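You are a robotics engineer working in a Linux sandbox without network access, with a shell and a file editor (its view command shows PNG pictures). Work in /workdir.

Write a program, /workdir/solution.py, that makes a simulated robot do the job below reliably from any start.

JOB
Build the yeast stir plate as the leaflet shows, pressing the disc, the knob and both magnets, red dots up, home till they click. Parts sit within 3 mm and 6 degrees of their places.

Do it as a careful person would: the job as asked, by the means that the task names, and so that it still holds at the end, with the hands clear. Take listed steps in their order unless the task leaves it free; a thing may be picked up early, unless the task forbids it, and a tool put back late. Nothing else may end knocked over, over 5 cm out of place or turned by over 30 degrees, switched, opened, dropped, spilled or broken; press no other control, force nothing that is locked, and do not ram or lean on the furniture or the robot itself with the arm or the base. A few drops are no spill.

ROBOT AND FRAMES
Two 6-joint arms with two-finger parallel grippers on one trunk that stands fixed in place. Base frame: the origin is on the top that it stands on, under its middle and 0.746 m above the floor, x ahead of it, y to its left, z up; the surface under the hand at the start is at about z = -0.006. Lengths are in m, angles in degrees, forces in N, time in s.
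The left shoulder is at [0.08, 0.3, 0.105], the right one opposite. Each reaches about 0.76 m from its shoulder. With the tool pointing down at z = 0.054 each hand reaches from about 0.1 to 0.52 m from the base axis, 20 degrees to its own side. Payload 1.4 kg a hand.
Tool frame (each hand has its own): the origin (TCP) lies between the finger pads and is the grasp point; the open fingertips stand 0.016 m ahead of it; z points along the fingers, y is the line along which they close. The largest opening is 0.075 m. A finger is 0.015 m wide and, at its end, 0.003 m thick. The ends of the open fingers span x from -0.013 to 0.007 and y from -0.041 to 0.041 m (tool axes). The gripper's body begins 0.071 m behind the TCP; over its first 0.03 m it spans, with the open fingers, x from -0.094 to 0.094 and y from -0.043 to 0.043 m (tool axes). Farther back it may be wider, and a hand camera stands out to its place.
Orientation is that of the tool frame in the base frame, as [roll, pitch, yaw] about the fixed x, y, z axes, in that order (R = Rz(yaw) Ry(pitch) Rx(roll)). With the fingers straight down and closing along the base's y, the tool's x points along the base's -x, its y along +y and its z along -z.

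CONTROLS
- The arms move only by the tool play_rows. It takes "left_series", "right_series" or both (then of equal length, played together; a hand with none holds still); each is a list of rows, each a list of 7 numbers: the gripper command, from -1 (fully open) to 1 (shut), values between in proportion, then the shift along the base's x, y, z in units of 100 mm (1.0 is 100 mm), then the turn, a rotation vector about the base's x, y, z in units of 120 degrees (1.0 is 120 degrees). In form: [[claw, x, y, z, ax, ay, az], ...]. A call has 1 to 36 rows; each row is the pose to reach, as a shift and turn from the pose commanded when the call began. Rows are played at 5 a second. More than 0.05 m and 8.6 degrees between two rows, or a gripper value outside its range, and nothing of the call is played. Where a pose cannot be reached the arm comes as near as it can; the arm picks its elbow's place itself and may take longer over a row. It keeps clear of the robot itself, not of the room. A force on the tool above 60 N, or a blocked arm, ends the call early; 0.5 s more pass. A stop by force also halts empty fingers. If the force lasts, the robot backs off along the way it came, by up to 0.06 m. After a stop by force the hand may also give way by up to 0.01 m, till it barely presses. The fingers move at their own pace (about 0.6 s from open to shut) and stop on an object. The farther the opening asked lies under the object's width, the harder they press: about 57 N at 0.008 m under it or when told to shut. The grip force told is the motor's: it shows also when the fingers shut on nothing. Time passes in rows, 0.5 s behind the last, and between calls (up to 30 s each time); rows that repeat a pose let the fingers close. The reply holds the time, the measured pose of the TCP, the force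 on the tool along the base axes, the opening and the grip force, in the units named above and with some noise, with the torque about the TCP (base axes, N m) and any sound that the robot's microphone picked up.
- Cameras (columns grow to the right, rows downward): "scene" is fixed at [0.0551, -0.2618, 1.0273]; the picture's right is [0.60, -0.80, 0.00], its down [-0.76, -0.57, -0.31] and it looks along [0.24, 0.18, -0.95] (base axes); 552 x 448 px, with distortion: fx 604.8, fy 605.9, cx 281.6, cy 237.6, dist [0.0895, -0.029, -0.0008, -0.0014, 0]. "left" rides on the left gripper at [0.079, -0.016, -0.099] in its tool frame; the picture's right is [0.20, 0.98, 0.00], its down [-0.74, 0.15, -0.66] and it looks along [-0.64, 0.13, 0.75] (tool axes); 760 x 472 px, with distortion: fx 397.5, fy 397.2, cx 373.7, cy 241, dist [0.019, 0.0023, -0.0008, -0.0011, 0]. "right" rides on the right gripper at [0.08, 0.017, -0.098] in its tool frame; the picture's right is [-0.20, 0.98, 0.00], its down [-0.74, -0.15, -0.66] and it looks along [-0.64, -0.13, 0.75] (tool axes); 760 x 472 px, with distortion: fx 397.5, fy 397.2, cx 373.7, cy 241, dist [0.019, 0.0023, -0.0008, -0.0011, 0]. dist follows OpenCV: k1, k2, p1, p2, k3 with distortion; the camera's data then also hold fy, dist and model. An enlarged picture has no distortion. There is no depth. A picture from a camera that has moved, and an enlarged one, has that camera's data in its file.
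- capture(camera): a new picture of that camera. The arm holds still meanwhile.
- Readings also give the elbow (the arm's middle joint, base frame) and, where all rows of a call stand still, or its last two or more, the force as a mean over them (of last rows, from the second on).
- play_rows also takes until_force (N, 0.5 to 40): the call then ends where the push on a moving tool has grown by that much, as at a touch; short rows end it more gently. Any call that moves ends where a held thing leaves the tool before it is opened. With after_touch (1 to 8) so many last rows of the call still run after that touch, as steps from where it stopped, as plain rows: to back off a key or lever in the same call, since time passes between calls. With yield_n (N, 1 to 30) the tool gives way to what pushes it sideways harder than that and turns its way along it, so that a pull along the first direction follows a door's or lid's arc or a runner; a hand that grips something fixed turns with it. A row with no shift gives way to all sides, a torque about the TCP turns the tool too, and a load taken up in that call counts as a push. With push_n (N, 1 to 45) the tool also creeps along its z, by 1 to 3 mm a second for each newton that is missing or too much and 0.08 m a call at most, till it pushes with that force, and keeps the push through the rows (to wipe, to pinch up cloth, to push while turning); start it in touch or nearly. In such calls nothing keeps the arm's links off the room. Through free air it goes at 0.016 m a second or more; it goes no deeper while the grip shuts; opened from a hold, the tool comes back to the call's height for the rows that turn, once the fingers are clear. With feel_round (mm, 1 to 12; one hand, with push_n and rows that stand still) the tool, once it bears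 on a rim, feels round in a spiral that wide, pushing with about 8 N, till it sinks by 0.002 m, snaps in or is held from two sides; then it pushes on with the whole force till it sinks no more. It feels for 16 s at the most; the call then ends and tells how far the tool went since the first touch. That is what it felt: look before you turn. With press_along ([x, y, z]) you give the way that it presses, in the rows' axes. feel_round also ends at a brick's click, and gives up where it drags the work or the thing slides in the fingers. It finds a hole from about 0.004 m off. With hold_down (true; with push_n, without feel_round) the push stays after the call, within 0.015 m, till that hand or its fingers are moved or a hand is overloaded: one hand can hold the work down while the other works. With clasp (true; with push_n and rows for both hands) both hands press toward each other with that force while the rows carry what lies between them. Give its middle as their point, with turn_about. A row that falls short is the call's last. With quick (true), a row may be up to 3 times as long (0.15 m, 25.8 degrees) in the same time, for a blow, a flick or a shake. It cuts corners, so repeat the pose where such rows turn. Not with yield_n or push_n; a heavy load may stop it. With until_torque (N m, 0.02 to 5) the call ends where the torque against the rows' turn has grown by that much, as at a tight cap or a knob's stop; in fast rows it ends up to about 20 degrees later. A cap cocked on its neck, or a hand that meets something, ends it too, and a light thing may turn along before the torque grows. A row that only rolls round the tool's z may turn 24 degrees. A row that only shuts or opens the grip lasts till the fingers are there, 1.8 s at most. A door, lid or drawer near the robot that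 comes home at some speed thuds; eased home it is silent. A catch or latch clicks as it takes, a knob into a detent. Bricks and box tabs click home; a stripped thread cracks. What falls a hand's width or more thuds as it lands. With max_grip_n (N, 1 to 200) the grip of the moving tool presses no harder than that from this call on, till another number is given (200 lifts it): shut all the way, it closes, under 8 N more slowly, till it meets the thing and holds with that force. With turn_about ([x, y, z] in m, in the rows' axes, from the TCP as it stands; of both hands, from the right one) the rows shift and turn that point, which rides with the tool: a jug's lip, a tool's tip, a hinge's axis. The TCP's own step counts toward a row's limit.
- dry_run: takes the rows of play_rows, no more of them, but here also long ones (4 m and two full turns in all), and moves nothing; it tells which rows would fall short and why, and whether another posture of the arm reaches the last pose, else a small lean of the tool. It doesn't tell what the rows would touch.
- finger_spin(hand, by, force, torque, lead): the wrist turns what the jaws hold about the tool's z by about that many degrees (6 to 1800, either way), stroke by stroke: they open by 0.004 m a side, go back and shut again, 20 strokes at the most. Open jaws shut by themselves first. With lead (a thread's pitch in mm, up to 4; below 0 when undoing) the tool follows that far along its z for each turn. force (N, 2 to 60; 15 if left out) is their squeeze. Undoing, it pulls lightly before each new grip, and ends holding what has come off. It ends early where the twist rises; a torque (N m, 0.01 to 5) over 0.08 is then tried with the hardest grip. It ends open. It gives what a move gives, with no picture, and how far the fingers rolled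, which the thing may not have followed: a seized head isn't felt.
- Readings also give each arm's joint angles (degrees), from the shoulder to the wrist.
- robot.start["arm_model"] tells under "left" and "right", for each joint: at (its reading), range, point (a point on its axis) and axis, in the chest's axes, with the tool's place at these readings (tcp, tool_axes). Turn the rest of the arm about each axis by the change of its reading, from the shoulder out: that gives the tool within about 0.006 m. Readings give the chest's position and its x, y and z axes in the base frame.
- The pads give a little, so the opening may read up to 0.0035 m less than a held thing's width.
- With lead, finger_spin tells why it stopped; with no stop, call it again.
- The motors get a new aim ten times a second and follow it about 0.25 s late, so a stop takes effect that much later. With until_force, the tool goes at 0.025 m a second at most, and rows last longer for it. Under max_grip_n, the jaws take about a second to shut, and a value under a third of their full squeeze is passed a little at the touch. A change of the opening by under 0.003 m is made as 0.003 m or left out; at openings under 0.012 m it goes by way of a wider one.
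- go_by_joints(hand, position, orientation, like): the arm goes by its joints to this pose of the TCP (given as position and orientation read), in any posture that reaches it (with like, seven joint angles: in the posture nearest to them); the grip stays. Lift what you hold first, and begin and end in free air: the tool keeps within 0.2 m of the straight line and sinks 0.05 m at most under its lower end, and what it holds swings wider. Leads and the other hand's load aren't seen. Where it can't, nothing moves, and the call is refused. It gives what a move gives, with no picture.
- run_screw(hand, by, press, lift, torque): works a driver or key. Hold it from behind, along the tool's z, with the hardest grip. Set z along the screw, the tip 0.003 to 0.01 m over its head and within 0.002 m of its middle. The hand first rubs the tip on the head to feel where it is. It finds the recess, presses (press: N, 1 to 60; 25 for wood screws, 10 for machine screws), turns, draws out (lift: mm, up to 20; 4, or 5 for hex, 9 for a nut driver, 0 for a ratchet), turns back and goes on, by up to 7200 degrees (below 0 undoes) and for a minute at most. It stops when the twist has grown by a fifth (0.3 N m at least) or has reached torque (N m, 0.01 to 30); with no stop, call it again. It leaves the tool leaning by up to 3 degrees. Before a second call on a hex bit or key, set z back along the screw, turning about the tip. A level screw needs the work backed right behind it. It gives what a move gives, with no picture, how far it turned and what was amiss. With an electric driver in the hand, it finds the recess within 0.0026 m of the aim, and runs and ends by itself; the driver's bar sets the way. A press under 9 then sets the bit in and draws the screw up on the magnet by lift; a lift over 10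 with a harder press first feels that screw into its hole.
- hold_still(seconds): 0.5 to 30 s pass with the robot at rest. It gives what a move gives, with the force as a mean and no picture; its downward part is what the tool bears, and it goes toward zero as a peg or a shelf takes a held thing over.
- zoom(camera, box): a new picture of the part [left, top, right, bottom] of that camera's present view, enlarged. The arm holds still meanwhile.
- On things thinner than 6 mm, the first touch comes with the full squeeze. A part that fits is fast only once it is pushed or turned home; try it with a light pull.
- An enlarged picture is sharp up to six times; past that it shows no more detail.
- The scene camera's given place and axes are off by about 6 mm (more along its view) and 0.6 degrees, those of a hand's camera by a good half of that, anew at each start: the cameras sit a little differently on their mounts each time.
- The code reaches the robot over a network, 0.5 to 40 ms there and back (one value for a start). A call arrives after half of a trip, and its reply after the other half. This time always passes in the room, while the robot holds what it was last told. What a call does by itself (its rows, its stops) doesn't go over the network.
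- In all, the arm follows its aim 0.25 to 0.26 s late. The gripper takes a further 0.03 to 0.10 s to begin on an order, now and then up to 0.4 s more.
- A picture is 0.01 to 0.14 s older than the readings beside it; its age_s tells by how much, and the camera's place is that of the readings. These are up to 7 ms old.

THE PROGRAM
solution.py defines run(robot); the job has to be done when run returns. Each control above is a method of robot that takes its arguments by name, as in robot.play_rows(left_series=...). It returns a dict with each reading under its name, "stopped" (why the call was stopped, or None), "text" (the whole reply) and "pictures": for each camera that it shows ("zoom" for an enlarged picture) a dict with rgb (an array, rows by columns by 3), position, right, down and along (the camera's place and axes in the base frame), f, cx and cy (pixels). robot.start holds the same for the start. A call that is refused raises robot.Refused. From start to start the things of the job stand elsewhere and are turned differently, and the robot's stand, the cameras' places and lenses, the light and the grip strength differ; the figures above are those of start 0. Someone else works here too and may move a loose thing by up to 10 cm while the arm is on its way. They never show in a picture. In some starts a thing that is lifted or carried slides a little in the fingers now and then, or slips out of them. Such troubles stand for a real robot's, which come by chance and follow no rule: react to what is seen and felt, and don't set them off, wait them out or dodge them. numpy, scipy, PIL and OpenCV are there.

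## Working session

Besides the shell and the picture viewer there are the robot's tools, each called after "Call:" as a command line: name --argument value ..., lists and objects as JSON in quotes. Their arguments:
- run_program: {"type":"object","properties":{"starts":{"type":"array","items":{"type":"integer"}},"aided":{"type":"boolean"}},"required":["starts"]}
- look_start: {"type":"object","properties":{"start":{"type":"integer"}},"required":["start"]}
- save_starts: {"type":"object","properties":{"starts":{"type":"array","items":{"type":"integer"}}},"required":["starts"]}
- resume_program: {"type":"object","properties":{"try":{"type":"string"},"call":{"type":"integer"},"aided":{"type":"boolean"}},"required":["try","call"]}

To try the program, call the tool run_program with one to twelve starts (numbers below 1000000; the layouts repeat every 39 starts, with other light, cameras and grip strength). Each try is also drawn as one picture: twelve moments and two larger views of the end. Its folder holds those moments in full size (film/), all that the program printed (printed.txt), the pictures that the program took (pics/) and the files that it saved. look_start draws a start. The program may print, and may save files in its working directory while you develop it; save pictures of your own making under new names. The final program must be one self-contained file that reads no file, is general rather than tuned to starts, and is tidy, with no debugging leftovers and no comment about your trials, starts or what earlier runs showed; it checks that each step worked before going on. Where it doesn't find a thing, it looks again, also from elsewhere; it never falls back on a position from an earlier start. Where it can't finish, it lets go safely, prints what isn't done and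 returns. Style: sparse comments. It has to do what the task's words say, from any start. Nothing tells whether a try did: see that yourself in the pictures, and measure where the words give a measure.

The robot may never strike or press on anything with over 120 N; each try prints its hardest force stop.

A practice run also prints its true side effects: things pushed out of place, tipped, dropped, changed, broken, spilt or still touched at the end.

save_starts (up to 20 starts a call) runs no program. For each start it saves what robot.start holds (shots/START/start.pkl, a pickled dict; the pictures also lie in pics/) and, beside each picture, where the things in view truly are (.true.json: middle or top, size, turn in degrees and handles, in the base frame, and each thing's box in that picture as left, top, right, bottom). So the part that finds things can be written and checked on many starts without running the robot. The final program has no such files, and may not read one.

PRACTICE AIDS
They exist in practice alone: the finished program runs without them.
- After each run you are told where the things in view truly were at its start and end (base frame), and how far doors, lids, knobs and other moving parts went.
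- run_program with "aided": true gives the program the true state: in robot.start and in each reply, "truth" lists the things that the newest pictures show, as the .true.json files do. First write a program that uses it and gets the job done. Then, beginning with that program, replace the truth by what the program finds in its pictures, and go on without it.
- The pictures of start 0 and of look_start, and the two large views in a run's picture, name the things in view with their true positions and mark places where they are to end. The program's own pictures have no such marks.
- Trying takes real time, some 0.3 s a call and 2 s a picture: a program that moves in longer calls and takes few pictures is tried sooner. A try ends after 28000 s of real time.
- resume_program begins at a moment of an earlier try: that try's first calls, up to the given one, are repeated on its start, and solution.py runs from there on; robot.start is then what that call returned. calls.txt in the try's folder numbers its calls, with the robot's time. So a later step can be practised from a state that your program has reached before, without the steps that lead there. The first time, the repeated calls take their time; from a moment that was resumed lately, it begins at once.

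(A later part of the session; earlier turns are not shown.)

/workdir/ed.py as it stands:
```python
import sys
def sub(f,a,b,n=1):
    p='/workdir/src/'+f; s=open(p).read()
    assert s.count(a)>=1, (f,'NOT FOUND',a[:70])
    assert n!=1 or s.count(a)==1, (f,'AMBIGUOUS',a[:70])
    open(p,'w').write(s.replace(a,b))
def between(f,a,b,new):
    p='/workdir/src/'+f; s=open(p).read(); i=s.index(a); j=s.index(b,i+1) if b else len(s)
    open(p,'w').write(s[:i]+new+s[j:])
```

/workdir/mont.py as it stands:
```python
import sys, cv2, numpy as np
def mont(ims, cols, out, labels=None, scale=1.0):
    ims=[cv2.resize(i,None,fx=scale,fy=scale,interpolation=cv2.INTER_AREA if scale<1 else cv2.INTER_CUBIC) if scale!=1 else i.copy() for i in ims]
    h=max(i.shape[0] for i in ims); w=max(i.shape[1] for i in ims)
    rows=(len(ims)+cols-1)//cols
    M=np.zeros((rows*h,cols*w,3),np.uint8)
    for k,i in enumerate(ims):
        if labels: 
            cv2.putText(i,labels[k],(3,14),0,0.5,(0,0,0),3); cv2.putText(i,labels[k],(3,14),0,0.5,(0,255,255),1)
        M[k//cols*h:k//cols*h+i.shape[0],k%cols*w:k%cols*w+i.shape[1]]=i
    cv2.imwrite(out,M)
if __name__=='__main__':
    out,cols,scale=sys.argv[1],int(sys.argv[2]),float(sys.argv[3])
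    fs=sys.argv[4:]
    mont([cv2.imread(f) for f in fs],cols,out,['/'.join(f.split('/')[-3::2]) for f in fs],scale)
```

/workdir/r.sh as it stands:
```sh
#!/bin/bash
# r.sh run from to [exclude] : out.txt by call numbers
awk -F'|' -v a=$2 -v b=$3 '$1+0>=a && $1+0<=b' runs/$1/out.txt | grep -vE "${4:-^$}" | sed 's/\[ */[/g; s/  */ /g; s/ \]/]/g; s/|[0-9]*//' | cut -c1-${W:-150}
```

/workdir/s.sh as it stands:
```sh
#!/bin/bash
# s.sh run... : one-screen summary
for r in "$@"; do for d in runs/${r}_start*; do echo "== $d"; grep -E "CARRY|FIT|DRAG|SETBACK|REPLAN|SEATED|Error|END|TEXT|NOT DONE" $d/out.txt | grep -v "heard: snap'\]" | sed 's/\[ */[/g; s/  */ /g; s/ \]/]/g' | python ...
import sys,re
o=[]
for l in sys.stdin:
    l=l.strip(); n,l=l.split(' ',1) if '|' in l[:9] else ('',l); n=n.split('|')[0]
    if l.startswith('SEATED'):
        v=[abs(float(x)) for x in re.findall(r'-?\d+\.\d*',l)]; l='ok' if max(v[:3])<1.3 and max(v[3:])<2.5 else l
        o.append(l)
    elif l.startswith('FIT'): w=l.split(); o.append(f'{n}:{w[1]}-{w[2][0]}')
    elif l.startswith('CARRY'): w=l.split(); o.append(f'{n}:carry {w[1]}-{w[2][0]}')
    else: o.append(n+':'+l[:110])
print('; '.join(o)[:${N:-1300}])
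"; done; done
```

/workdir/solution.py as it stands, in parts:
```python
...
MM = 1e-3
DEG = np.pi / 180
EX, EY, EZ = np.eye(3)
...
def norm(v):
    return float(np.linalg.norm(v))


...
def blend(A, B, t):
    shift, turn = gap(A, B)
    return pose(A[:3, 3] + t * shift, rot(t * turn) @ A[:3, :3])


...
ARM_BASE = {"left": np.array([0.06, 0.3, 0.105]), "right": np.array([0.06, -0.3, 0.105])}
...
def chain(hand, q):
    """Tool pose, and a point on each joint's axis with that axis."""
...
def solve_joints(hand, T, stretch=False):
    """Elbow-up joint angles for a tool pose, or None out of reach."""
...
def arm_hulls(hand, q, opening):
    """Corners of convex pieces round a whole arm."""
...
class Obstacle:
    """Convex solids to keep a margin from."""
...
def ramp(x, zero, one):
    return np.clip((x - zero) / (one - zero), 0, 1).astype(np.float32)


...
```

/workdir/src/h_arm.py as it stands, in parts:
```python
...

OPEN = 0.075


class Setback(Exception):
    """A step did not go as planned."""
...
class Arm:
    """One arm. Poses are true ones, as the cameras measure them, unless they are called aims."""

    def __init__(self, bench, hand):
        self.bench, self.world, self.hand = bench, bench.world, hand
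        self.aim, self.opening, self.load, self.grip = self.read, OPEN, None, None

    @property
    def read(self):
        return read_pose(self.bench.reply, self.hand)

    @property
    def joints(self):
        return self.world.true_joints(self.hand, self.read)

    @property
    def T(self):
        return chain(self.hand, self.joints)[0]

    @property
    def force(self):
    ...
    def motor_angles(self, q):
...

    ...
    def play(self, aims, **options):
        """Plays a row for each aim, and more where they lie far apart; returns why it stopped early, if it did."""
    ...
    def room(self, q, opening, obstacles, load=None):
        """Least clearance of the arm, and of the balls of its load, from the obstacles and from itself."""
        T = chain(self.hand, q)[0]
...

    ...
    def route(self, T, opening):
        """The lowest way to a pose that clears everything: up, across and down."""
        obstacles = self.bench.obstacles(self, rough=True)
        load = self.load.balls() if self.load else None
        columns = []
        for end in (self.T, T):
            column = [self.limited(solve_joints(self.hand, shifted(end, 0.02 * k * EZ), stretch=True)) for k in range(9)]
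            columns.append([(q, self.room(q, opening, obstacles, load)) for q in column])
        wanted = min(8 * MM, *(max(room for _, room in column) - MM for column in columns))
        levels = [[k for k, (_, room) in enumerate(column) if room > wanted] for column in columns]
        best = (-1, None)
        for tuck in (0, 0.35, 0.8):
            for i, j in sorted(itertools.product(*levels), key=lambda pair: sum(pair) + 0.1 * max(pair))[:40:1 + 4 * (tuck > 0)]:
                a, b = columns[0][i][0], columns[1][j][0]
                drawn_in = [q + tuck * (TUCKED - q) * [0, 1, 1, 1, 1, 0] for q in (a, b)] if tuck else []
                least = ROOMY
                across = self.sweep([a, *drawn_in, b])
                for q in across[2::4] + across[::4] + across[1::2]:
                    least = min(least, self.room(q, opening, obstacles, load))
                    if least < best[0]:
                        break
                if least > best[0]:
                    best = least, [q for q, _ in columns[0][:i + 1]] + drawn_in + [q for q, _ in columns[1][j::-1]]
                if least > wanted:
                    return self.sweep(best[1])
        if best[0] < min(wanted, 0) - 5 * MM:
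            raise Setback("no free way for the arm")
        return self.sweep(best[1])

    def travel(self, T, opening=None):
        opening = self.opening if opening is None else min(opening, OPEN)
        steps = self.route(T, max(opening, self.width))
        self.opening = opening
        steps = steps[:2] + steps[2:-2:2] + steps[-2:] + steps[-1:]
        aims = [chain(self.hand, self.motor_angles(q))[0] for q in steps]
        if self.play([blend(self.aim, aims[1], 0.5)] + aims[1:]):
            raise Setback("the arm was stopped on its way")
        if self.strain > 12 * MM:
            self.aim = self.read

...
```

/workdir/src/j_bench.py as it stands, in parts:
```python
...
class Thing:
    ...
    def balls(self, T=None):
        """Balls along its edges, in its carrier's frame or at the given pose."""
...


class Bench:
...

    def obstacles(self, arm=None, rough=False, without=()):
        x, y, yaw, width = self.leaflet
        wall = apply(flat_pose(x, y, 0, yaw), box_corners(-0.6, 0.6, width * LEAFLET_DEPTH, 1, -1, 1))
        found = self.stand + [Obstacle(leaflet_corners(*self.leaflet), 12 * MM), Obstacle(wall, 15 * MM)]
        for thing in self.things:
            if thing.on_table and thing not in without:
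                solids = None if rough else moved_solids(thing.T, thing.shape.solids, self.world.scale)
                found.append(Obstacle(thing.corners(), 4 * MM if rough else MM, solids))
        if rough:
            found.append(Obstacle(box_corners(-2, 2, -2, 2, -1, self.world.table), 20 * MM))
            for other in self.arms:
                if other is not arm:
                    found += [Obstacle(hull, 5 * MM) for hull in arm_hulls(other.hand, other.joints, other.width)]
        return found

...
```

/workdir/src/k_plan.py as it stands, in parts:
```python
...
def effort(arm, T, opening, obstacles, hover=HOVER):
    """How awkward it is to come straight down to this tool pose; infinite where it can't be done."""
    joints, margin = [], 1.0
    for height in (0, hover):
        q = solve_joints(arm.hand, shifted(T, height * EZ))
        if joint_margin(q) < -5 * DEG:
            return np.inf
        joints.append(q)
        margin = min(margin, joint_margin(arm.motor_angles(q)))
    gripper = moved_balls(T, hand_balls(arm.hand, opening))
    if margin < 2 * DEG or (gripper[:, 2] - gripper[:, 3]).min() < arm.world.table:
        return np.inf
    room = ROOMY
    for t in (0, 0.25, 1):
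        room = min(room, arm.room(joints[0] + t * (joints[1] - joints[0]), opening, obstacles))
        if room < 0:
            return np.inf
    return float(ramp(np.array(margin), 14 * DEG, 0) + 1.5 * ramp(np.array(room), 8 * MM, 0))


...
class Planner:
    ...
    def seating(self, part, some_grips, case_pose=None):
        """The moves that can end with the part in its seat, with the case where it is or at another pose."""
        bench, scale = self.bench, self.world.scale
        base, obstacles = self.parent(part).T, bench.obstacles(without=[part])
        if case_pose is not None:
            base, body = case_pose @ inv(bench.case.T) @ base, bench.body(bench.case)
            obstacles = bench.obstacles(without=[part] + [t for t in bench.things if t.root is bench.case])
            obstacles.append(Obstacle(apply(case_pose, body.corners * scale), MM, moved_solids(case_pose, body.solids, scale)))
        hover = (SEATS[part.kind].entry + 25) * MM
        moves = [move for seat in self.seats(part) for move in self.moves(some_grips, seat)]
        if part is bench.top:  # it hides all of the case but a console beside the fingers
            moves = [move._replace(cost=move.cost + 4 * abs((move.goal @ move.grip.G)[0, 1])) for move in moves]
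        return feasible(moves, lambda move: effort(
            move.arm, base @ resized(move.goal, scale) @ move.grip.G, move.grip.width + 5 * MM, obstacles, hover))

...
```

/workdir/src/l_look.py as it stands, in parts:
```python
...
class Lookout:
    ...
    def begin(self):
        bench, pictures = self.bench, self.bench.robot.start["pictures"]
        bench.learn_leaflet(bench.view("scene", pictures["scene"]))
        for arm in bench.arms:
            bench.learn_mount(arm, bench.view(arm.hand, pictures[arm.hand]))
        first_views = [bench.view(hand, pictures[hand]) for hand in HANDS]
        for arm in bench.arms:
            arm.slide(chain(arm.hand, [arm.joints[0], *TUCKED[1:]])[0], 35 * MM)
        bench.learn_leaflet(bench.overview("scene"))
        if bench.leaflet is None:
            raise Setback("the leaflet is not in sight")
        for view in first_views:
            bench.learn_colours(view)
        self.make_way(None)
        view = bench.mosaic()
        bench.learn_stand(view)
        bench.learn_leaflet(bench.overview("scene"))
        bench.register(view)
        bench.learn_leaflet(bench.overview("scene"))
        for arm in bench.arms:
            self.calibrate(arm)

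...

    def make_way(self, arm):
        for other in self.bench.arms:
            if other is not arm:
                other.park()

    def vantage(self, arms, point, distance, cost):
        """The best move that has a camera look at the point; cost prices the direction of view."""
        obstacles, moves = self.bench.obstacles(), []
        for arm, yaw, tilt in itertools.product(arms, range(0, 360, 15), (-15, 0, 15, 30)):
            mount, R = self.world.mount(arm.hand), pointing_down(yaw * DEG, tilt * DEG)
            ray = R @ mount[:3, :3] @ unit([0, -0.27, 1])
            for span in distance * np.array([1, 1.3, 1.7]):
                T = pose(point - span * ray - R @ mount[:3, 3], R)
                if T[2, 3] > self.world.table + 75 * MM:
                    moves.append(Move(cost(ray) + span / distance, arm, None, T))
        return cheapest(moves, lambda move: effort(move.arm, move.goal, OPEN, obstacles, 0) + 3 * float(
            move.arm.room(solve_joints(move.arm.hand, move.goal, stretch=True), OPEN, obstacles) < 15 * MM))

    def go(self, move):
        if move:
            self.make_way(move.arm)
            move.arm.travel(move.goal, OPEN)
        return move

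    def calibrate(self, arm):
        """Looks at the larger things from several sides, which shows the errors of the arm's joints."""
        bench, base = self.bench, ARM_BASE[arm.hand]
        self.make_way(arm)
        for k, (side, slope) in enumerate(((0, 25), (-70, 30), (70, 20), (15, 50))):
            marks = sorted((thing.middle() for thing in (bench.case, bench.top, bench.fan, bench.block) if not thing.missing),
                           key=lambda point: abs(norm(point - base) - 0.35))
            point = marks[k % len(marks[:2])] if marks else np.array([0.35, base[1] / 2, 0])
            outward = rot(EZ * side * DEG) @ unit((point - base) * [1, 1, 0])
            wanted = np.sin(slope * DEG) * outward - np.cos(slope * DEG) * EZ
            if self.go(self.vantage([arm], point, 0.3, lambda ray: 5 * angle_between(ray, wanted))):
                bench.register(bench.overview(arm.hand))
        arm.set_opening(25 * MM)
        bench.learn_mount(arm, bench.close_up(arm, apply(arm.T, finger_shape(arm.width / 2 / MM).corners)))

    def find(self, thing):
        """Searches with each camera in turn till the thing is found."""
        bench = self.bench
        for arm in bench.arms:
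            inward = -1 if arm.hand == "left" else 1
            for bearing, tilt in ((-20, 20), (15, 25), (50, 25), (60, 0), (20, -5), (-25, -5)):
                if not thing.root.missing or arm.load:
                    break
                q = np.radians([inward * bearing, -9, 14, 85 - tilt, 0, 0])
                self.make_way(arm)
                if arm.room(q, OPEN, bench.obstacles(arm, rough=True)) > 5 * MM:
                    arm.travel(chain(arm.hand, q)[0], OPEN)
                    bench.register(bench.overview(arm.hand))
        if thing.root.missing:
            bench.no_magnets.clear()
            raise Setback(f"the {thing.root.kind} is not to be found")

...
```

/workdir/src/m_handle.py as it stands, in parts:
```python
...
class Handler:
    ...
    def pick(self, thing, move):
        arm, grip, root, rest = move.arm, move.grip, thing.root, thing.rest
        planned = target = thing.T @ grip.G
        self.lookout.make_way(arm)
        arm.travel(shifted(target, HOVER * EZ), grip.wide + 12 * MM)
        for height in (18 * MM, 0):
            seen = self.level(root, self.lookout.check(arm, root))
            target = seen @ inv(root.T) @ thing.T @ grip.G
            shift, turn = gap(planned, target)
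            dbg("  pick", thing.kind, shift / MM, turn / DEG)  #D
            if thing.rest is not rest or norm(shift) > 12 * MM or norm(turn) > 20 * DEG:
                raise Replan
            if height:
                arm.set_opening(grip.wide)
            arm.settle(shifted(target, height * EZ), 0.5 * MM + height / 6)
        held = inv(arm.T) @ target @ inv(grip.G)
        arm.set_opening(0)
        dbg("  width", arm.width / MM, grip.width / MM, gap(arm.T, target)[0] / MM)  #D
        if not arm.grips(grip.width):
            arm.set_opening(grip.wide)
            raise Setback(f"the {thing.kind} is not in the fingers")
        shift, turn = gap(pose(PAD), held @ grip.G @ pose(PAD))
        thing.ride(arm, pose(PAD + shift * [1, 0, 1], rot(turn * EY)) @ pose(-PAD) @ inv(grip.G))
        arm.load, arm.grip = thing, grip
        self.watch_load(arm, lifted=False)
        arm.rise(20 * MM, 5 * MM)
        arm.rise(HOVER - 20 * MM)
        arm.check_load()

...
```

```bash
cd /workdir && export OMP_NUM_THREADS=1 OPENBLAS_NUM_THREADS=1 && cat > tmp/e1.py <<'EOF'
from ed import *
sub('k_plan.py','move.grip.width + 5 * MM, obstacles, hover','move.grip.width + 2 * MM, obstacles, hover')
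between('h_arm.py','    def travel(',None,'''    def follow(self, T, opening):
        steps = self.route(T, max(opening, self.width))
        self.opening = opening
        steps = steps[:2] + steps[2:-2:2] + steps[-2:] + steps[-1:]
        aims = [chain(self.hand, self.motor_angles(q))[0] for q in steps]
        if self.play([blend(self.aim, aims[1], 0.5)] + aims[1:]):
            raise Setback("the arm was stopped on its way")
        if self.strain > 12 * MM:
            self.aim = self.read

    def travel(self, T, opening=None):
        """Goes to a pose, once the other arm has made way."""
        hulls = arm_hulls(self.hand, solve_joints(self.hand, T, stretch=True), OPEN)
        self.other.park([Obstacle(np.vstack([hull, hull - 0.06 * EZ]), 40 * MM) for hull in hulls])
        self.follow(T, self.opening if opening is None else min(opening, OPEN))

    def park(self, avoiding=()):
        """Folds the arm over its foot, turned as far aside as there is room."""
        obstacles, outward = self.bench.obstacles(self, rough=True) + list(avoiding), 1 if self.hand == "left" else -1
        load, now = self.load.balls() if self.load else None, self.joints
        folded = [TUCKED + [outward * bearing * DEG, 0, 0, 0, 0, 0] for bearing in (40, 30, 20)]
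        folded += [DRAWN_IN + [outward * bearing * DEG, 0, 0, 0, 0, 0] for bearing in (*range(40, -51, -10), 60, 80)]

        def there(q):
            return np.abs(q - now).max() < 5 * DEG

        q = max(folded, key=lambda q: min(self.room(q, OPEN, obstacles, load), 15 * MM) + 6 * MM * there(q))
        if not there(q):
            self.follow(chain(self.hand, q)[0], self.opening)
''')
sub('h_arm.py','''OPEN = 0.075
''','''OPEN = 0.075
TUCKED, DRAWN_IN = np.radians([[0, -9, 21, 78, 0, 0], [0, -30, 20, 80, 0, 0]])
''')
sub('h_arm.py','''    @property
    def read(self):''','''    @property
    def other(self):
        return next(arm for arm in self.bench.arms if arm is not self)

    @property
    def read(self):''')
sub('j_bench.py','''            for other in self.arms:
                if other is not arm:
                    found += [Obstacle(hull, 5 * MM) for hull in arm_hulls(other.hand, other.joints, other.width)]
''','''            found += [Obstacle(hull, 20 * MM) for hull in arm_hulls(arm.other.hand, arm.other.joints, arm.other.width)]
''')
sub('j_bench.py','def obstacles(self, arm=None, rough=False, without=()):\n','def obstacles(self, arm=None, without=()):\n        """What stands in the way: exactly, or roughly and with more margin for an arm that travels."""\n        rough = arm is not None\n')
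sub('h_arm.py','self.bench.obstacles(self, rough=True)','self.bench.obstacles(self)',0)
sub('l_look.py','bench.obstacles(arm, rough=True)','bench.obstacles(arm)')
between('l_look.py','    def make_way(','    def vantage(','''    def clear_view(self):
        for arm in self.bench.arms:
            arm.park()

''')
sub('l_look.py','self.make_way(None)','self.clear_view()',0)
sub('l_look.py','''            self.make_way(move.arm)
''','')
sub('l_look.py','''        self.make_way(arm)
        for k, (side''','''        for k, (side''')
sub('l_look.py','''                self.make_way(arm)
''','''                arm.other.park()
''')
sub('m_handle.py','''        self.lookout.make_way(arm)
''','',0)
sub('k_plan.py','''    if margin < 2 * DEG or (gripper[:, 2] - gripper[:, 3]).min() < arm.world.table:
        return np.inf
''','''    apart = np.linalg.norm(gripper[:, :2] - ARM_BASE[arm.other.hand][:2], axis=1).min()
    if margin < 2 * DEG or apart < 0.12 or (gripper[:, 2] - gripper[:, 3]).min() < arm.world.table:
        return np.inf
''')
sub('k_plan.py','''    return float(ramp(np.array(margin), 14 * DEG, 0) + 1.5 * ramp(np.array(room), 8 * MM, 0))''',
'''    return float(ramp(margin, 14 * DEG, 0) + 1.5 * ramp(room, 8 * MM, 0) + 1.5 * ramp(apart, 0.25, 0.12))''')
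EOF
PYTHONPATH=. python tmp/e1.py && ./build.sh dev && grep -n "make_way\|rough=" solution.py; python tmp/p1.py 8 13 & python tmp/p1.py 6 18; wait
```

```text
2475 solution.py
8  boa:CASEl4.9(31mm,0),l2.8 fan:l2.8 dis:l1.0 mag:mvl1.8,upr2.0,l1.2 mag:mvl1.0,upl1.7,l1.2 top:l0.5 kno:l0.6 6
6  boa:CASEr5.7(64mm,-40),l2.8 fan:r1.3 dis:r1.0 mag:upl2.1,r1.4 mag:mvr0.9,upl2.1,r1.2 top:l1.8 kno:FAIL 12
13  boa:r1.4 fan:r1.0 dis:r1.0 mag:mvl1.0,upl2.4,r1.5 mag:mvl1.0,upr2.5,r1.6 top:FAIL kno:r1.2 9
18  boa:CASEl3.9(134mm,60),l1.2 fan:l0.9 dis:l1.0 mag:upr2.5,r2.1 mag:upr2.5,l1.2 top:FAIL kno:FAIL 8
```

Call:
run_program --starts '[2,6,8,13,18]' --aided true

```text
start 2: the program ran to its end; ended at 702 s after 561 calls; force stops 0; side effects: none; picture: runs/028_start2/film.png
truly, at the start (base frame, m): stir plate case middle [0.228, -0.035, 0.018], turned 138.0 degrees; speed board middle [0.409, 0.071, 0.017], turned -87.0 degrees; fan middle [0.427, -0.13, 0.005], turned 1.0 degrees; stir plate top middle [0.197, -0.263, 0.004], turned -174.0 degrees; magnet disc middle [0.183, 0.168, 0.0], turned 77.0 degrees; magnet middle [0.115, 0.2, 0.0], turned -170.0 degrees; magnet middle [0.312, 0.22, 0.0], turned -87.0 degrees; speed knob middle [0.399, -0.285, 0.003], turned 144.0 degrees; slotted block middle [0.409, 0.071, 0.002], turned -87.0 degrees; leaflet middle [0.64, 0.009, 0.122], turned -90.0 degrees
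truly, at the end (base frame, m): stir plate case middle [0.228, -0.035, 0.018], turned 138.0 degrees; speed board middle [0.183, -0.086, 0.017], turned -42.0 degrees; fan middle [0.212, -0.053, 0.015], turned -42.0 degrees; stir plate top middle [0.197, -0.263, 0.004], turned -174.0 degrees; magnet disc middle [0.212, -0.053, 0.027], turned 138.0 degrees; magnet middle [0.115, 0.2, 0.0], turned -170.0 degrees; magnet middle [0.202, -0.043, 0.034], turned 51.0 degrees; speed knob middle [0.399, -0.285, 0.003], turned 144.0 degrees; slotted block middle [0.409, 0.07, 0.002], turned -87.0 degrees

start 6: the program ran to its end; ended at 784 s after 658 calls; force stops 0; side effects: none; picture: runs/028_start6/film.png
truly, at the start (base frame, m): stir plate case middle [0.452, -0.162, 0.014], turned 152.0 degrees; speed board middle [0.374, 0.064, 0.014], turned -43.0 degrees; fan middle [0.173, 0.022, 0.002], turned -131.0 degrees; stir plate top middle [0.59, 0.017, 0.0], turned 98.0 degrees; magnet disc middle [0.287, -0.029, -0.004], turned 35.0 degrees; magnet middle [0.243, 0.12, -0.004], turned 143.0 degrees; magnet middle [0.314, -0.094, -0.004], turned 87.0 degrees; speed knob middle [0.784, -0.123, 0.0], turned -27.0 degrees; leaflet middle [0.51, 0.273, 0.118], turned -22.0 degrees; slotted block middle [0.374, 0.064, -0.002], turned -43.0 degrees
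truly, at the end (base frame, m): stir plate case middle [0.452, -0.162, 0.014], turned 152.0 degrees; stir plate top middle [0.441, -0.182, 0.042], turned 62.0 degrees; speed knob middle [0.741, -0.134, 0.0], turned -30.0 degrees; leaflet middle [0.51, 0.273, 0.118], turned -22.0 degrees; dried wort tub middle [-0.128, 0.451, 0.065], turned -11.0 degrees; slotted block middle [0.374, 0.064, -0.002], turned -43.0 degrees

start 8: the program ran to its end; ended at 557 s after 453 calls; force stops 0; side effects: none; picture: runs/028_start8/film.png
truly, at the start (base frame, m): stir plate case middle [0.441, 0.363, 0.022], turned 45.0 degrees; speed board middle [0.606, 0.175, 0.021], turned -164.0 degrees; fan middle [0.624, 0.427, 0.008], turned -103.0 degrees; stir plate top middle [0.223, 0.167, 0.006], turned 166.0 degrees; magnet disc middle [0.437, 0.106, 0.002], turned -130.0 degrees; magnet middle [0.574, 0.231, 0.002], turned 53.0 degrees; magnet middle [0.526, 0.191, 0.002], turned -139.0 degrees; speed knob middle [0.392, 0.182, 0.006], turned -151.0 degrees; slotted block middle [0.606, 0.175, 0.004], turned -164.0 degrees; leaflet middle [0.558, -0.108, 0.128], turned -143.0 degrees
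truly, at the end (base frame, m): stir plate case middle [0.441, 0.363, 0.022], turned 45.0 degrees; speed board middle [0.39, 0.416, 0.021], turned -135.0 degrees; fan middle [0.424, 0.382, 0.018], turned -135.0 degrees; stir plate top middle [0.223, 0.167, 0.006], turned 166.0 degrees; magnet disc middle [0.424, 0.382, 0.031], turned -135.0 degrees; magnet middle [0.574, 0.231, 0.002], turned 53.0 degrees; magnet middle [0.526, 0.191, 0.002], turned -139.0 degrees; speed knob middle [0.392, 0.182, 0.006], turned -151.0 degrees; leaflet middle [0.558, -0.108, 0.128], turned -143.0 degrees

start 13: the program ran to its end; ended at 942 s after 787 calls; force stops 0; side effects: sp case is still touched; sp knob is still touched; picture: runs/028_start13/film.png
truly, at the start (base frame, m): stir plate case middle [0.421, -0.159, 0.021], turned 108.0 degrees; speed board middle [0.33, -0.011, 0.02], turned -3.0 degrees; fan middle [0.132, -0.063, 0.008], turned 18.0 degrees; stir plate top middle [0.705, -0.027, 0.006], turned 137.0 degrees; magnet disc middle [0.248, -0.193, 0.003], turned 142.0 degrees; magnet middle [0.238, 0.127, 0.002], turned 70.0 degrees; magnet middle [0.42, 0.049, 0.002], turned 117.0 degrees; speed knob middle [0.521, -0.036, 0.006], turned 100.0 degrees; leaflet middle [0.59, 0.277, 0.134], turned -7.0 degrees; slotted block middle [0.33, -0.011, 0.004], turned -3.0 degrees
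truly, at the end (base frame, m): stir plate case middle [0.174, -0.398, 0.091], turned 65.0 degrees; stir plate top middle [0.155, -0.391, 0.121], turned 65.0 degrees; speed knob middle [0.232, -0.426, 0.099], turned 98.0 degrees; slotted block middle [0.33, -0.012, 0.004], turned -3.0 degrees; leaflet middle [0.589, 0.278, 0.134], turned -7.0 degrees

start 18: the program ran to its end; ended at 614 s after 512 calls; force stops 0; side effects: none; picture: runs/028_start18/film.png
truly, at the start (base frame, m): stir plate case middle [0.489, 0.08, 0.02], turned 10.0 degrees; speed board middle [0.342, 0.041, 0.019], turned -16.0 degrees; fan middle [0.31, -0.095, 0.006], turned -117.0 degrees; stir plate top middle [0.68, -0.094, 0.004], turned 77.0 degrees; magnet disc middle [0.225, 0.118, 0.0], turned -31.0 degrees; magnet middle [0.471, -0.059, 0.0], turned 7.0 degrees; magnet middle [0.215, -0.12, 0.0], turned 106.0 degrees; speed knob middle [0.727, 0.043, 0.003], turned -145.0 degrees; slotted block middle [0.342, 0.041, 0.002], turned -16.0 degrees; leaflet middle [0.576, 0.346, 0.117], turned 1.0 degrees
truly, at the end (base frame, m): stir plate case middle [0.385, 0.14, 0.02], turned 70.0 degrees; speed board middle [0.315, 0.167, 0.019], turned -110.0 degrees; fan middle [0.362, 0.149, 0.016], turned -110.0 degrees; stir plate top middle [0.68, -0.094, 0.004], turned 77.0 degrees; magnet disc middle [0.362, 0.149, 0.029], turned 62.0 degrees; magnet middle [0.355, 0.136, 0.037], turned 70.0 degrees; magnet middle [0.369, 0.162, 0.039], turned -5.0 degrees; speed knob middle [0.727, 0.043, 0.003], turned -145.0 degrees; slotted block middle [0.342, 0.041, 0.002], turned -16.0 degrees; leaflet middle [0.576, 0.346, 0.117], turned 1.0 degrees
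```

```bash
cd /workdir && N=2000 ./s.sh 028; grep -h " stand " runs/028_*/out.txt
```

```text
== runs/028_start13
37:board-r; ok; 90:fan-r; ok; 153:disc-r; ok; 231:carry magnet-l; 265:carry magnet-r; 294:magnet-r; ok; 347:carry magnet-l; 375:magnet-r; 421:TEXT ['heard: pop']; ok; 428:DRAG top right 6.421 [-0.07 -0.07 0.]; 450:top-r; ok; 500:knob-r; 602:SETBACK the case is not where it was; 627:knob-r; 631:REPLAN the case is not where it was; 631:knob-r; 650:SETBACK the case is not where it was; 653:TEXT ['the right upper arm leant on something, up to 5 N']; 663:TEXT ['the right upper arm leant on something, up to 6 N']; 664:TEXT ['the right upper arm leant on something, up to 6 N']; 666:TEXT ['the right upper arm leant on something, up to 6 N']; 668:TEXT ['the right upper arm leant on something, up to 6 N']; 670:TEXT ['the right upper arm leant on something, up to 5 N']; 671:SETBACK the case is not to be found; 672:TEXT ['the right upper arm leant on something, up to 5 N']; 673:TEXT ['the right upper arm leant on something, up to 5 N']; 674:TEXT ['the right upper arm leant on something, up to 5 N']; 684:TEXT ['the right upper arm leant on something, up to 5 N']; 686:TEXT ['the right upper arm leant on something, up to 5 N']; 688:TEXT ['the right upper arm leant on something, up to 5 N']; 690:TEXT ['the right upper arm leant on something, up to 5 N']; 691:SETBACK the case is not to be found; 692:TEXT ['the right upper arm leant on something, up to 5 N']; 693:TEXT ['the right upper arm leant on something, up to 6 N']; 694:TEXT ['the right upper arm leant on something, up to 6 N']; 704:TEXT ['the right upper arm leant on something, up to 5 N']; 706:TEXT ['the right upper arm leant on something, up to 5 N']; 708:TEXT ['the right upper arm leant on something, up to 5 N'];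 710:TEXT ['the right upper arm leant on something, up to 5 N']; 711:SETBACK the case is not to be found; 712:TEXT ['the right upper arm leant on something, up to 5 N']; 713:TEXT ['the right upper arm leant on something, up to 6 N']; 714:TEXT ['the right upper arm leant on something, up to 5 N']; 715:TEXT ['the righ
== runs/028_start18
37:carry case-l; 64:board-l; SEATED board [-0.55 0.29 -1.57] [-0.73 -0.09 0.03] False; 122:fan-l; ok; 172:disc-l; ok; 223:carry magnet-r; 256:magnet-l; ok; 298:carry magnet-r; 335:magnet-l; ok; 377:SETBACK the magnet is not in its seat; 398:SETBACK the magnet is not where it was; 419:SETBACK the magnet is not where it was; 440:SETBACK the magnet is not where it was; 459:REPLAN the magnet is not where it was; 463:SETBACK the magnet is not where it was; 490:SETBACK the magnet is not where it was; 512:END cpu 107.057
== runs/028_start2
37:board-l; SEATED board [-0.25 -0.15 1.48] [-0.33 -0.15 0.25] False; 105:fan-r; ok; 150:disc-l; ok; 203:carry magnet-l; 232:magnet-l; ok; 280:SETBACK no red dot is to be seen; 317:SETBACK the magnet is not to be found; 354:SETBACK the magnet is not to be found; 391:SETBACK the magnet is not to be found; 428:SETBACK the magnet is not to be found; 465:SETBACK the magnet is not to be found; 502:SETBACK the magnet is not to be found; 539:SETBACK the magnet is not to be found; 561:END cpu 137.482
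== runs/028_start6
37:board-r; ok; 84:fan-r; ok; 132:disc-r; ok; 184:carry magnet-l; 215:magnet-r; ok; 255:carry magnet-r; 282:carry magnet-r; 310:magnet-r; ok; 359:top-l; 419:SETBACK the case is not where it was; 435:top-r; ok; 498:DRAG knob right 7.361 [-0.12 -0.03 0.]; 524:REPLAN the knob is not where it was; 524:DRAG knob right 6.615 [-0.12 -0.03 0.]; 528:REPLAN the knob is not where it was; 528:DRAG knob right 6.991 [-0.12 -0.03 0.]; 548:SETBACK the knob is not where it was; 560:DRAG knob right 6.392 [-0.12 -0.03 0.]; 576:REPLAN the knob is not where it was; 576:DRAG knob right 6.225 [-0.12 -0.03 0.]; 595:REPLAN the knob is not where it was; 595:DRAG knob right 6.133 [-0.12 -0.03 0.]; 613:REPLAN the knob is not where it was; 613:DRAG knob right 6.001 [-0.12 -0.03 0.]; 630:REPLAN the knob is not where it was; 630:DRAG knob right 5.869 [-0.12 -0.03 0.]; 647:REPLAN the knob is not where it was; 658:END cpu 94.988
== runs/028_start8
37:board-l; ok; 150:DRAG fan left 2.776 [-0.1 0.06 0.]; 169:fan-l; ok; 227:disc-l; 231:REPLAN the disc is not where it was; 231:disc-l; ok; 274:SETBACK no red dot is to be seen; 290:SETBACK the magnet is not where it was; 321:SETBACK the magnet is not to be found; 337:SETBACK no red dot is to be seen; 368:SETBACK the magnet is not to be found; 384:SETBACK no red dot is to be seen; 415:SETBACK the magnet is not to be found; 431:SETBACK no red dot is to be seen; 453:END cpu 117.983
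14|12 stand 0.825 176.494 [-21.58   1.21  -7.67] [ 0.26 -0.69 -0.22]
14|12 stand 0.785 123.291 [13.77  5.63  7.56] [-0.76  0.27 -0.31]
14|13 stand 0.7 151.136 [  3.45   0.71 -15.61] [3.74 1.44 0.07]
14|12 stand 0.729 154.484 [10.34 -4.16  3.75] [0.3  1.26 0.21]
14|12 stand 0.712 188.008 [-15.7   -7.36  -7.78] [-0.01 -0.28 -0.4 ]
```

```bash
cd /workdir && for s in 13 18 2 6 8; do echo == $s; grep " state " runs/028_start$s/out.txt | sed -n '1p;9p' | cut -c1-170; done; ./r.sh 028_start13 405 428 "TRUTH|fit|held"; ./r.sh 028_start13 500 603 "feel|TRUTH" | head -60
```

```text
== 13
15|12   state s=0.956 z=-5.6 case(6,-3,-0) top(10,-2,-0) fan(0,-1,0) block(4,-1,0) board(4,-1,0) disc(3,-3,-0) knob(8,-2,0) magnet(6,0,3) magnet(3,2,0)
35|66   state s=0.948 z=-8.8 case(-2,-3,-0) top(1,-4,-0) fan(-5,-1,0) block(-2,-2,-0) board(-2,-2,-0) disc(-4,-3,-1) knob(-1,-4,-0) magnet(-1,-2,-2) magnet(-2,1,-0)
== 18
15|12   state s=1.044 z=-4.3 case(1,-1,0) top(-0,-2,-1) fan(1,0,-0) block(2,-0,0) board(2,-0,-180) disc(2,0,0) knob(1,-2,0) magnet(1,-1,-177) magnet(2,1,-6)
35|66   state s=1.049 z=-7.6 case(4,5,1) top(5,5,-0) fan(5,3,1) block(4,4,1) board(4,4,-179) disc(2,3,1) knob(-2,3,-0) magnet(2,4,3) magnet(4,3,-3)
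== 2
15|13   state s=0.946 z=-5.8 case(1,2,-0) top(0,2,0) fan(1,2,-0) block(1,2,1) board(1,2,-179) disc(0,2,0) knob(1,2,-0) magnet(1,3,-3) magnet(0,2,-0)
35|72   state s=0.944 z=-3.8 case(-4,5,1) top(1,5,1) fan(-1,9,1) block(-6,8,2) board(-6,8,-178) disc(-8,4,2) knob(1,7,0) magnet(-6,1,-43) magnet(-9,2,4)
== 6
15|12   state s=0.952 z=-5.7 case(4,-1,0) top(5,-0,0) fan(3,-1,-0) block(4,-1,-0) board(4,-1,180) disc(3,-1,-0) knob(6,-0,-0) magnet(3,-1,-3) magnet(3,-1,3)
35|69   state s=0.947 z=-9.9 case(-10,-5,-1) top(-9,-3,-0) fan(-9,-1,-1) block(-9,-3,-1) board(-9,-3,179) disc(-9,-1,-1) knob(-10,-4,-0) magnet(-9,-1,-0) magnet(-10,-1,0)
== 8
15|12   state s=1.038 z=-2.8 case(2,5,-0) top(1,3,-0) fan(3,6,1) block@609,180 board(3,6,180) disc(3,4,-0) knob(2,3,-0) magnet(2,6,-3) magnet(3,6,9)
35|65   state s=1.039 z=-5.2 case(-1,-1,-0) top(-4,-3,-0) fan(-0,-0,0) block(-1,-2,-1) board(-1,-2,179) disc(-2,-3,-0) knob(-2,-3,-0) magnet(-1,-1,-5) magnet(-0,-1,-3)
411 line [0.06 0.02 -7.83] [-0.08 -0.26 -0.23]
419 lowered [-0.18 -0.28 -0.18] [1.1 1.8 4.5]
420 TEXT ['heard: snap']
420 press [-0.38 -0.28 -1.18] [2.6 2.7 6.9]
421 TEXT ['heard: pop']
428 SEATED magnet [-0.21 -0.26 -0.01] [0.43 -0.08 0.01] True
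428 DRAG top right 6.421 [-0.07 -0.07 0.]
500 SEATED top [0.07 -0.08 -0.04] [-0.01 -0.2 -0.05] False
500 fit f151 top 0.83 n198 1.0
500 FIT knob right 1.956 24.0
502 fit f152 knob 0.79 n110 1.0
502 pick knob [-0.92 1.94 1.47] [-0. 0. -0.52]
506 fit f153 knob 0.81 n109 0.667
506 pick knob [-1.21 3.83 2.48] [0. 0. -1.64]
522 width 25.5 25.814 [-1.09 -0.37 -2.25]
523 held f154 knob 0.83 n97 [-2.08 0.1 -1.5] [0.05 0.3 0.02]
527 held f155 knob 0.88 n107 [-0.16 0.19 -0.39] [-0.06 0.06 -0.11]
528 fit f156 case 0.86 n130 0.923
535 held f157 knob 0.87 n105 [-0.08 -0.07 0.16] [-0.1 0.05 0.06]
535 fit f158 case 0.81 n63 [-0.25 -0.01 -0.33]
535 line [0.23 0.11 -12.38] [0.3 -0.12 -0.02]
540 lowered [3.34 0.65 10.25] [1.8 1.9 5.]
567 held f159 knob 0.88 n101 [-0.04 -0.26 0.24] [-0.07 0.33 0.21]
567 fit f160 case 0.85 n67 [-0.17 0.95 0.07]
567 line [0.07 0.82 -12.78] [-0.1 -0.2 -0.26]
577 held f161 knob 0.85 n103 [-0.07 0.22 -0.27] [0. -0.01 -0.17]
577 fit f162 case 0.83 n64 [-0.4 0.62 -0.09]
577 line [-0.57 0.39 -11.9] [-0.03 -0.03 0.25]
587 lowered [-1.33 0.18 0.41] [2.5 1.8 6.8]
588 press [-1.42 0.27 -0.01] [1.5 0.1 8.2]
589 press [-1.14 -0.61 -0.42] [-0.1 0.2 9.5]
590 press [-1.12 0.28 -0.64] [1.7 0.2 9.9]
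591 press [-1.13 -0.31 -0.98] [-2.9 -1. 12.8]
592 press [-1.41 -0.4 -1.4] [-3.7 -1.2 13.5]
593 TEXT ['heard: snap']
593 press [-1.8 0.09 -2.71] [-4.5 -1.6 15.6]
600 fit f163 case 0.65 n154 0.0
601 fit f164 case 0.66 n155 0.0
602 register right
602 fit f165 case 0.66 n155 0.0
602 state s=0.942 z=-1.2 case?(-7,-6,-1) top(-7,-6,-1) fan(-6,-5,-1) block(-6,-3,-0) board(-7,-5,-1) disc(-6,-4,0) knob(-7,-6,0) magnet(-7,-3,-86) mag
602 SETBACK the case is not where it was
```

```bash
cd /workdir && ./r.sh 028_start18 345 400 "TRUTH|state|register" | head -50; ./r.sh 028_start8 268 292 "TRUTH|state|register|fit f... (case|top|knob|block)"; ./r.sh 028_start2 272 282 "TRUTH|state|register"
```

```text
345 width 11.5 12.548 [0.03 -0.02 -0.16]
346 held f118 magnet 0.96 n81 [0.44 -0.24 0.77] [0.02 0.01 0.01]
350 held f119 magnet 0.95 n78 [-0.14 0.04 0.02] [-0.02 -0.27 -0.01]
351 fit f120 case 0.65 n573 1.0
355 held f121 magnet 0.94 n77 [0.06 -0.1 0.25] [0.11 0.1 0.]
355 fit f122 case 0.74 n427 [0.05 0.01 0.6]
355 line [-0.18 0.19 -9.04] [0.12 -0.08 0.28]
361 lowered [0.37 0.79 4.53] [-2.1 -0.2 6.3]
362 press [0.07 0.7 4.31] [1.9 -2. 9.8]
363 press [0.09 0.53 4.] [0.7 -0.9 10.3]
364 press [0.17 0.63 3.28] [-0.9 -2.4 13.8]
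365 press [0.51 -0.11 2.95] [-0.8 -1.5 14.1]
366 press [0.79 -0.18 2.59] [-2.2 -2.4 17.9]
367 press [0.93 -0.63 2.56] [-3.3 -1.7 20.]
368 press [1.23 -0.99 2.22] [-5. -0.7 22.4]
375 fit f123 case 0.57 n620 0.998
376 fit f124 case 0.61 n654 0.991
377 SEATED magnet [0.54 -0.17 0.17] [0.25 0.63 0.04] False
377 fit f125 magnet 0.42 n45 0.0
377 SETBACK the magnet is not in its seat
389 fit f126 case 0.68 n853 1.0
389 fit f127 top 0.97 n313 1.0
389 fit f128 block 0.88 n208 0.0
389 fit f129 knob 0.78 n113 1.0
391 fit f130 knob 0.52 n70 0.153
391 fit f131 knob 0.24 n32 0.368
391 fit f132 knob 0.30 n40 0.008
391 fit f133 knob 0.23 n31 0.025
391 magnet f134 [0.66 -0.29] k 35 0.83 rival 0.57 lying 0.83 up 0.38
394 magnet f135 [0.66 -0.28] k 36 0.57 rival 0.41 lying 0.50 up 0.57
394 fit f136 magnet 0.52 n59 [1.93 0.88 -0.73] [0.08 0.02 -16.91]
394 fit f137 magnet 0.42 n35 [0.19 -0.25 -3.23] [0.05 0.01 -17.24]
394 fit f138 magnet 0.18 n7 [0.45 -0.87 -0.14] [-0.04 -0.01 0.]
394 fit f139 magnet 0.18 n7 [0.38 -0.88 -0.16] [-0.06 -0.02 0.]
396 magnet f140 [0.72 -0.3] k 35 0.53 rival 0.51 lying 0.53 up 0.34
396 fit f141 magnet 0.28 n22 [-0.85 -0.05 -2.] [-0.05 0. 12.11]
396 fit f142 magnet 0.23 n30 [0.64 0.31 -0.94] [0.1 -0.01 2.61]
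396 fit f143 magnet 0.15 n12 [1.14 -0.25 -0.64] [-0.01 0. 0.]
397 magnet f144 [0.72 -0.3] k 14 0.53 rival 0.47 lying 0.53 up 0.34
397 fit f145 magnet 0.21 n16 [-0.27 0.99 -0.18] [-0.03 0.03 -6.05]
397 fit f146 magnet 0.15 n20 [1.86 -1.01 1.11] [-0.04 0.05 -13.37]
397 fit f147 magnet 0.23 n18 [-0.9 -0.63 0.65] [0.03 0.07 -0.]
398 fit f148 knob 0.39 n53 0.0
398 fit f149 knob 0.31 n42 0.498
398 fit f150 knob 0.31 n41 0.512
398 SETBACK the magnet is not where it was
270 SEATED disc [-0.02 -0.18 0.36] [0.2 -0.14 0.17] True
270 fit f082 disc 0.99 n174 1.0
272 magnet f083 [0.57 0.23] k 5 0.96 rival 0.84 lying 0.96 up 0.26
272 fit f084 magnet 0.88 n105 [-0.49 -0.23 -0.93] [-0.06 -0.09 2.85]
272 fit f085 magnet 0.82 n57 [-0.19 0.71 -1.35] [0.04 0.05 3.3]
274 magnet f086 [0.57 0.23] k 5 0.95 rival 0.63 lying 0.95 up 0.29
274 fit f087 magnet 0.80 n64 [0.99 -1.46 -0.92] [0.2 0.23 3.88]
274 SETBACK no red dot is to be seen
286 magnet f092 [0.52 0.19] k 22 0.93 rival 0.78 lying 0.93 up 0.34
286 magnet f093 [0.19 0.26] k 31 0.76 rival 0.22 lying 0.76 up 0.48
288 magnet f094 [0.19 0.26] k 33 0.19 rival 0.13 lying 0.19 up 0.06
289 magnet f095 [0.19 0.26] k 33 0.20 rival 0.14 lying 0.20 up 0.07
290 SETBACK the magnet is not where it was
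274 fit f085 case 0.66 n685 0.95
275 SEATED magnet [-0. 0.01 0.01] [-0.01 0.11 -0.] True
275 fit f086 magnet 0.96 n109 1.0
277 magnet f087 [0.1 0.2] k 19 0.95 rival 0.90 lying 0.95 up 0.27
277 fit f088 magnet 0.82 n94 [0.31 -0.08 -0.31] [0.07 0.01 0.55]
277 fit f089 magnet 0.82 n55 [0.13 -0.15 -0.22] [0. 0. 0.83]
280 magnet f090 [0.1 0.2] k 19 0.90 rival 0.49 lying 0.90 up 0.30
280 fit f091 magnet 0.75 n59 [0.51 -1.9 2.48] [0.07 0.02 0.39]
280 SETBACK no red dot is to be seen
```

```bash
cd /workdir && python mont.py tmp/m.jpg 4 0.8 runs/028_start18/f121_* runs/028_start18/f122_* runs/028_start18/f125_* runs/028_start13/f163_* runs/028_start8/f084_* runs/028_start8/f087_* runs/028_start2/f088_* runs/028_start2/f091_*
```

```text
(no output)
```

View /workdir/tmp/m.jpg

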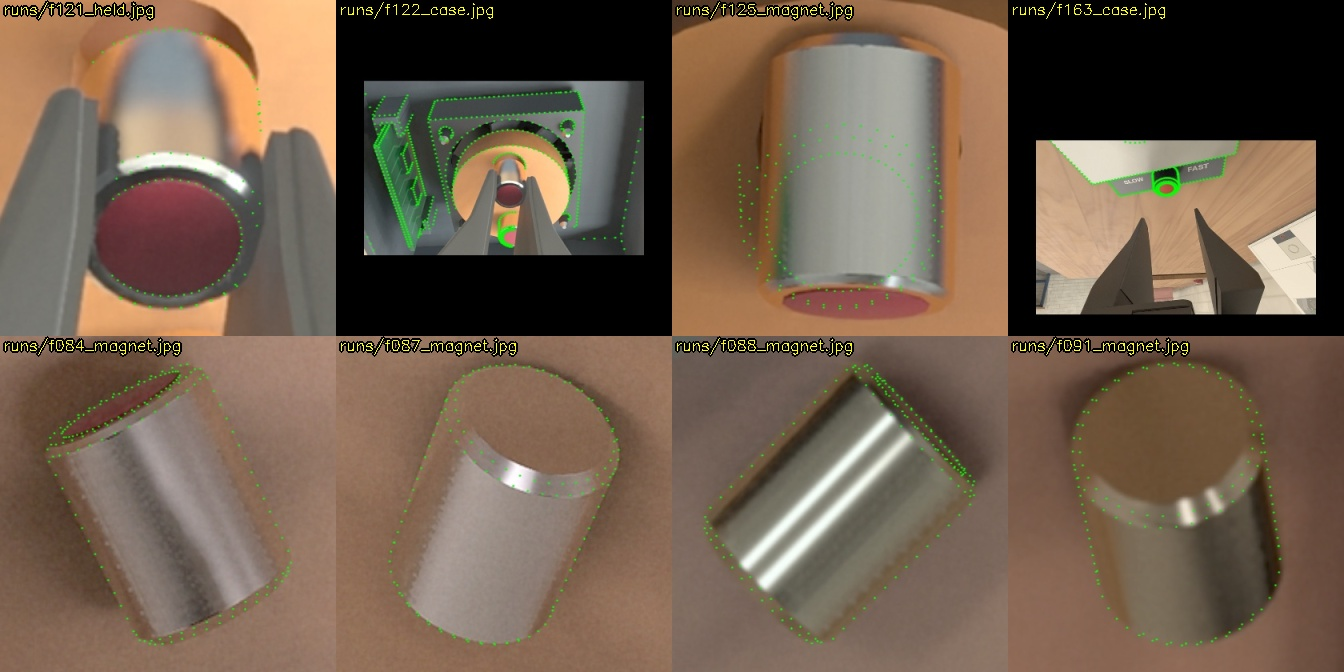

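```bash
cd /workdir && cat > tmp/st.py <<'EOF'
import glob,re,sys,collections
import numpy as np
D=collections.defaultdict(list)
for f in sorted(sum([glob.glob(f'runs/{r}_start*/out.txt') for r in sys.argv[1:]],[])):
    part=None;prev=''
    for l in open(f):
        if ' FIT ' in l: part=l.split()[2]
        if ' CARRY ' in l or 'SEATED' in l or 'DRAG' in l: part=None
        if 'lowered' in l and part:
            v=[float(x) for x in re.findall(r'-?\d+\.\d*',l.split('lowered')[1])]
            D[part].append('%.1f%s'%(v[2],'(%.1f,%.1f)'%tuple(v[:2]) if v[2]>2.5 else '')+('f' if 'feel' in prev else ''))
        if 'TRUTH' not in l: prev=l
for k,v in D.items(): print(k,*v)
EOF
python tmp/st.py 02[0-8]; ./r.sh 028_start6 359 436 "TRUTH|state|register|feel" | head -40; ./r.sh 028_start6 498 580 "TRUTH|state|register|fit f... (case|top|block)" | head -40
```

```text
board -0.6 18.6(0.0,0.2) -0.8 -0.8 1.1 0.2 -0.1 0.8 1.6 -0.7 0.0 0.4 -0.1 -0.8 -0.1 0.4 18.7(0.1,-0.5) 0.4f -0.8 21.5(4.2,1.2) 21.6(4.1,1.9) 1.0
fan 0.3 0.1 0.0 0.2 0.1 0.3 0.5 -0.6 0.1 -0.3 -0.2 0.0 -0.7 -0.1 0.1 -0.2
disc -0.1 -0.3 -0.1 -0.5 -0.0 -0.1 -0.0 -0.5 -0.1 -0.3 -0.1 -0.3 -0.1 -0.4 0.5
magnet 2.8(0.1,0.2) -0.2 -1.0 -1.1 4.6(0.1,-0.5) 4.8(-0.2,-0.4) -0.5 -0.6 5.2(0.8,1.4) -1.2 -0.4 -0.4 -0.6 -0.4 -0.0 -0.2 -1.5 4.5(0.4,0.8) -0.9 4.0(0.4,-0.1) 3.2(0.3,-0.3)
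top 0.4 2.1 0.9 1.7 0.6 2.9(0.2,-0.5) 0.1
knob 1.6 2.1 1.2 1.2 10.2(3.3,0.7) 0.4
359 SEATED magnet [0.06 0.08 0.] [-0.24 -0.21 0.02] True
359 fit f131 magnet 0.94 n106 1.0
359 FIT top left 2.95 44.0
362 fit f132 top 0.94 n230 0.801
362 pick top [1.18 0.22 0.67] [0. 0. 0.24]
365 fit f133 top 0.90 n247 0.514
365 pick top [0.96 -0.05 0.28] [0. -0. 0.29]
371 width 54.1 54.718 [-0.9 0.49 0.01]
372 held f134 top 0.90 n228 [-0.59 0.24 -0.04] [0.09 0.2 -0.14]
376 held f135 top 0.89 n226 [0.78 -0.17 -0.15] [0.08 0.22 -0.17]
392 held f136 top 0.88 n224 [0.08 0.16 0.12] [-0.03 -0.16 0.03]
392 fit f137 case 0.35 n48 [1.55 1.22 0.81]
392 line [-0.51 0.62 -9.22] [0.14 0.23 0.12]
400 held f138 top 0.88 n222 [0.11 -0.18 -0.25] [-0.01 -0.23 0.01]
400 fit f139 case 0.40 n47 [1.39 1.15 0.71]
400 line [0.02 0.03 -8.38] [0.03 0.09 0.14]
407 lowered [0.21 -0.47 2.89] [1.4 -5. 4.2]
408 press [0.04 -0.7 2.56] [2.9 -4.6 5.1]
409 press [0.26 -0.63 2.23] [-1.9 0.3 4.]
410 press [0.16 -0.73 2.03] [1.2 -3.2 7.4]
417 fit f140 case 0.84 n85 0.0
418 fit f141 case 0.84 n85 0.0
419 fit f142 knob 0.69 n92 0.761
419 fit f143 case 0.38 n172 0.0
419 fit f144 case 0.28 n132 0.0
419 SETBACK the case is not where it was
431 fit f145 block 0.90 n213 0.0
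431 fit f146 knob 0.80 n116 1.0
431 fit f147 case 0.30 n144 0.489
433 fit f148 case 0.47 n66 0.0
435 fit f149 block 0.87 n207 0.0
435 fit f150 case 0.67 n348 1.0
435 FIT top right 1.643 -0.0
498 SEATED top [-0.11 0.11 0.24] [0.32 -0.08 0.16] False
498 DRAG knob right 7.361 [-0.12 -0.03 0.]
500 fit f161 knob 0.82 n104 1.0
517 lowered [1.24 -0.53 -4.21] [-2.5 0.2 0.9]
518 dragged [-117.95 -30.46 -12.25] [2.3 0.6 -0.5]
522 fit f162 knob 0.38 n22 0.0
523 fit f163 knob 0.29 n9 0.0
524 fit f164 knob 0.81 n109 0.984
524 REPLAN the knob is not where it was
524 DRAG knob right 6.615 [-0.12 -0.03 0.]
526 fit f165 knob 0.48 n69 0.0
527 fit f166 knob 0.38 n54 0.0
528 fit f167 knob 0.84 n117 0.998
528 REPLAN the knob is not where it was
528 DRAG knob right 6.991 [-0.12 -0.03 0.]
530 fit f168 knob 0.84 n98 0.729
541 lowered [0.98 -0.19 -4.4] [2.6 0.7 -0.2]
542 dragged [-117.34 -31.39 -6.54] [2.4 1.2 -1.1]
546 fit f169 knob 0.42 n51 0.316
547 fit f170 knob 0.37 n45 0.29
548 SETBACK the knob is not where it was
560 fit f173 knob 0.81 n116 1.0
560 DRAG knob right 6.392 [-0.12 -0.03 0.]
562 fit f174 knob 0.81 n114 1.0
569 lowered [0.93 0.53 -3.23] [3.4 1.7 -0.5]
570 dragged [-118.5 -32.02 -4.76] [-0.1 1. -0.9]
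574 fit f175 knob 0.16 n21 0.0
575 fit f176 knob 0.16 n21 0.0
576 fit f177 knob 0.86 n117 0.997
576 REPLAN the knob is not where it was
576 DRAG knob right 6.225 [-0.12 -0.03 0.]
578 fit f178 knob 0.81 n116 1.0
```

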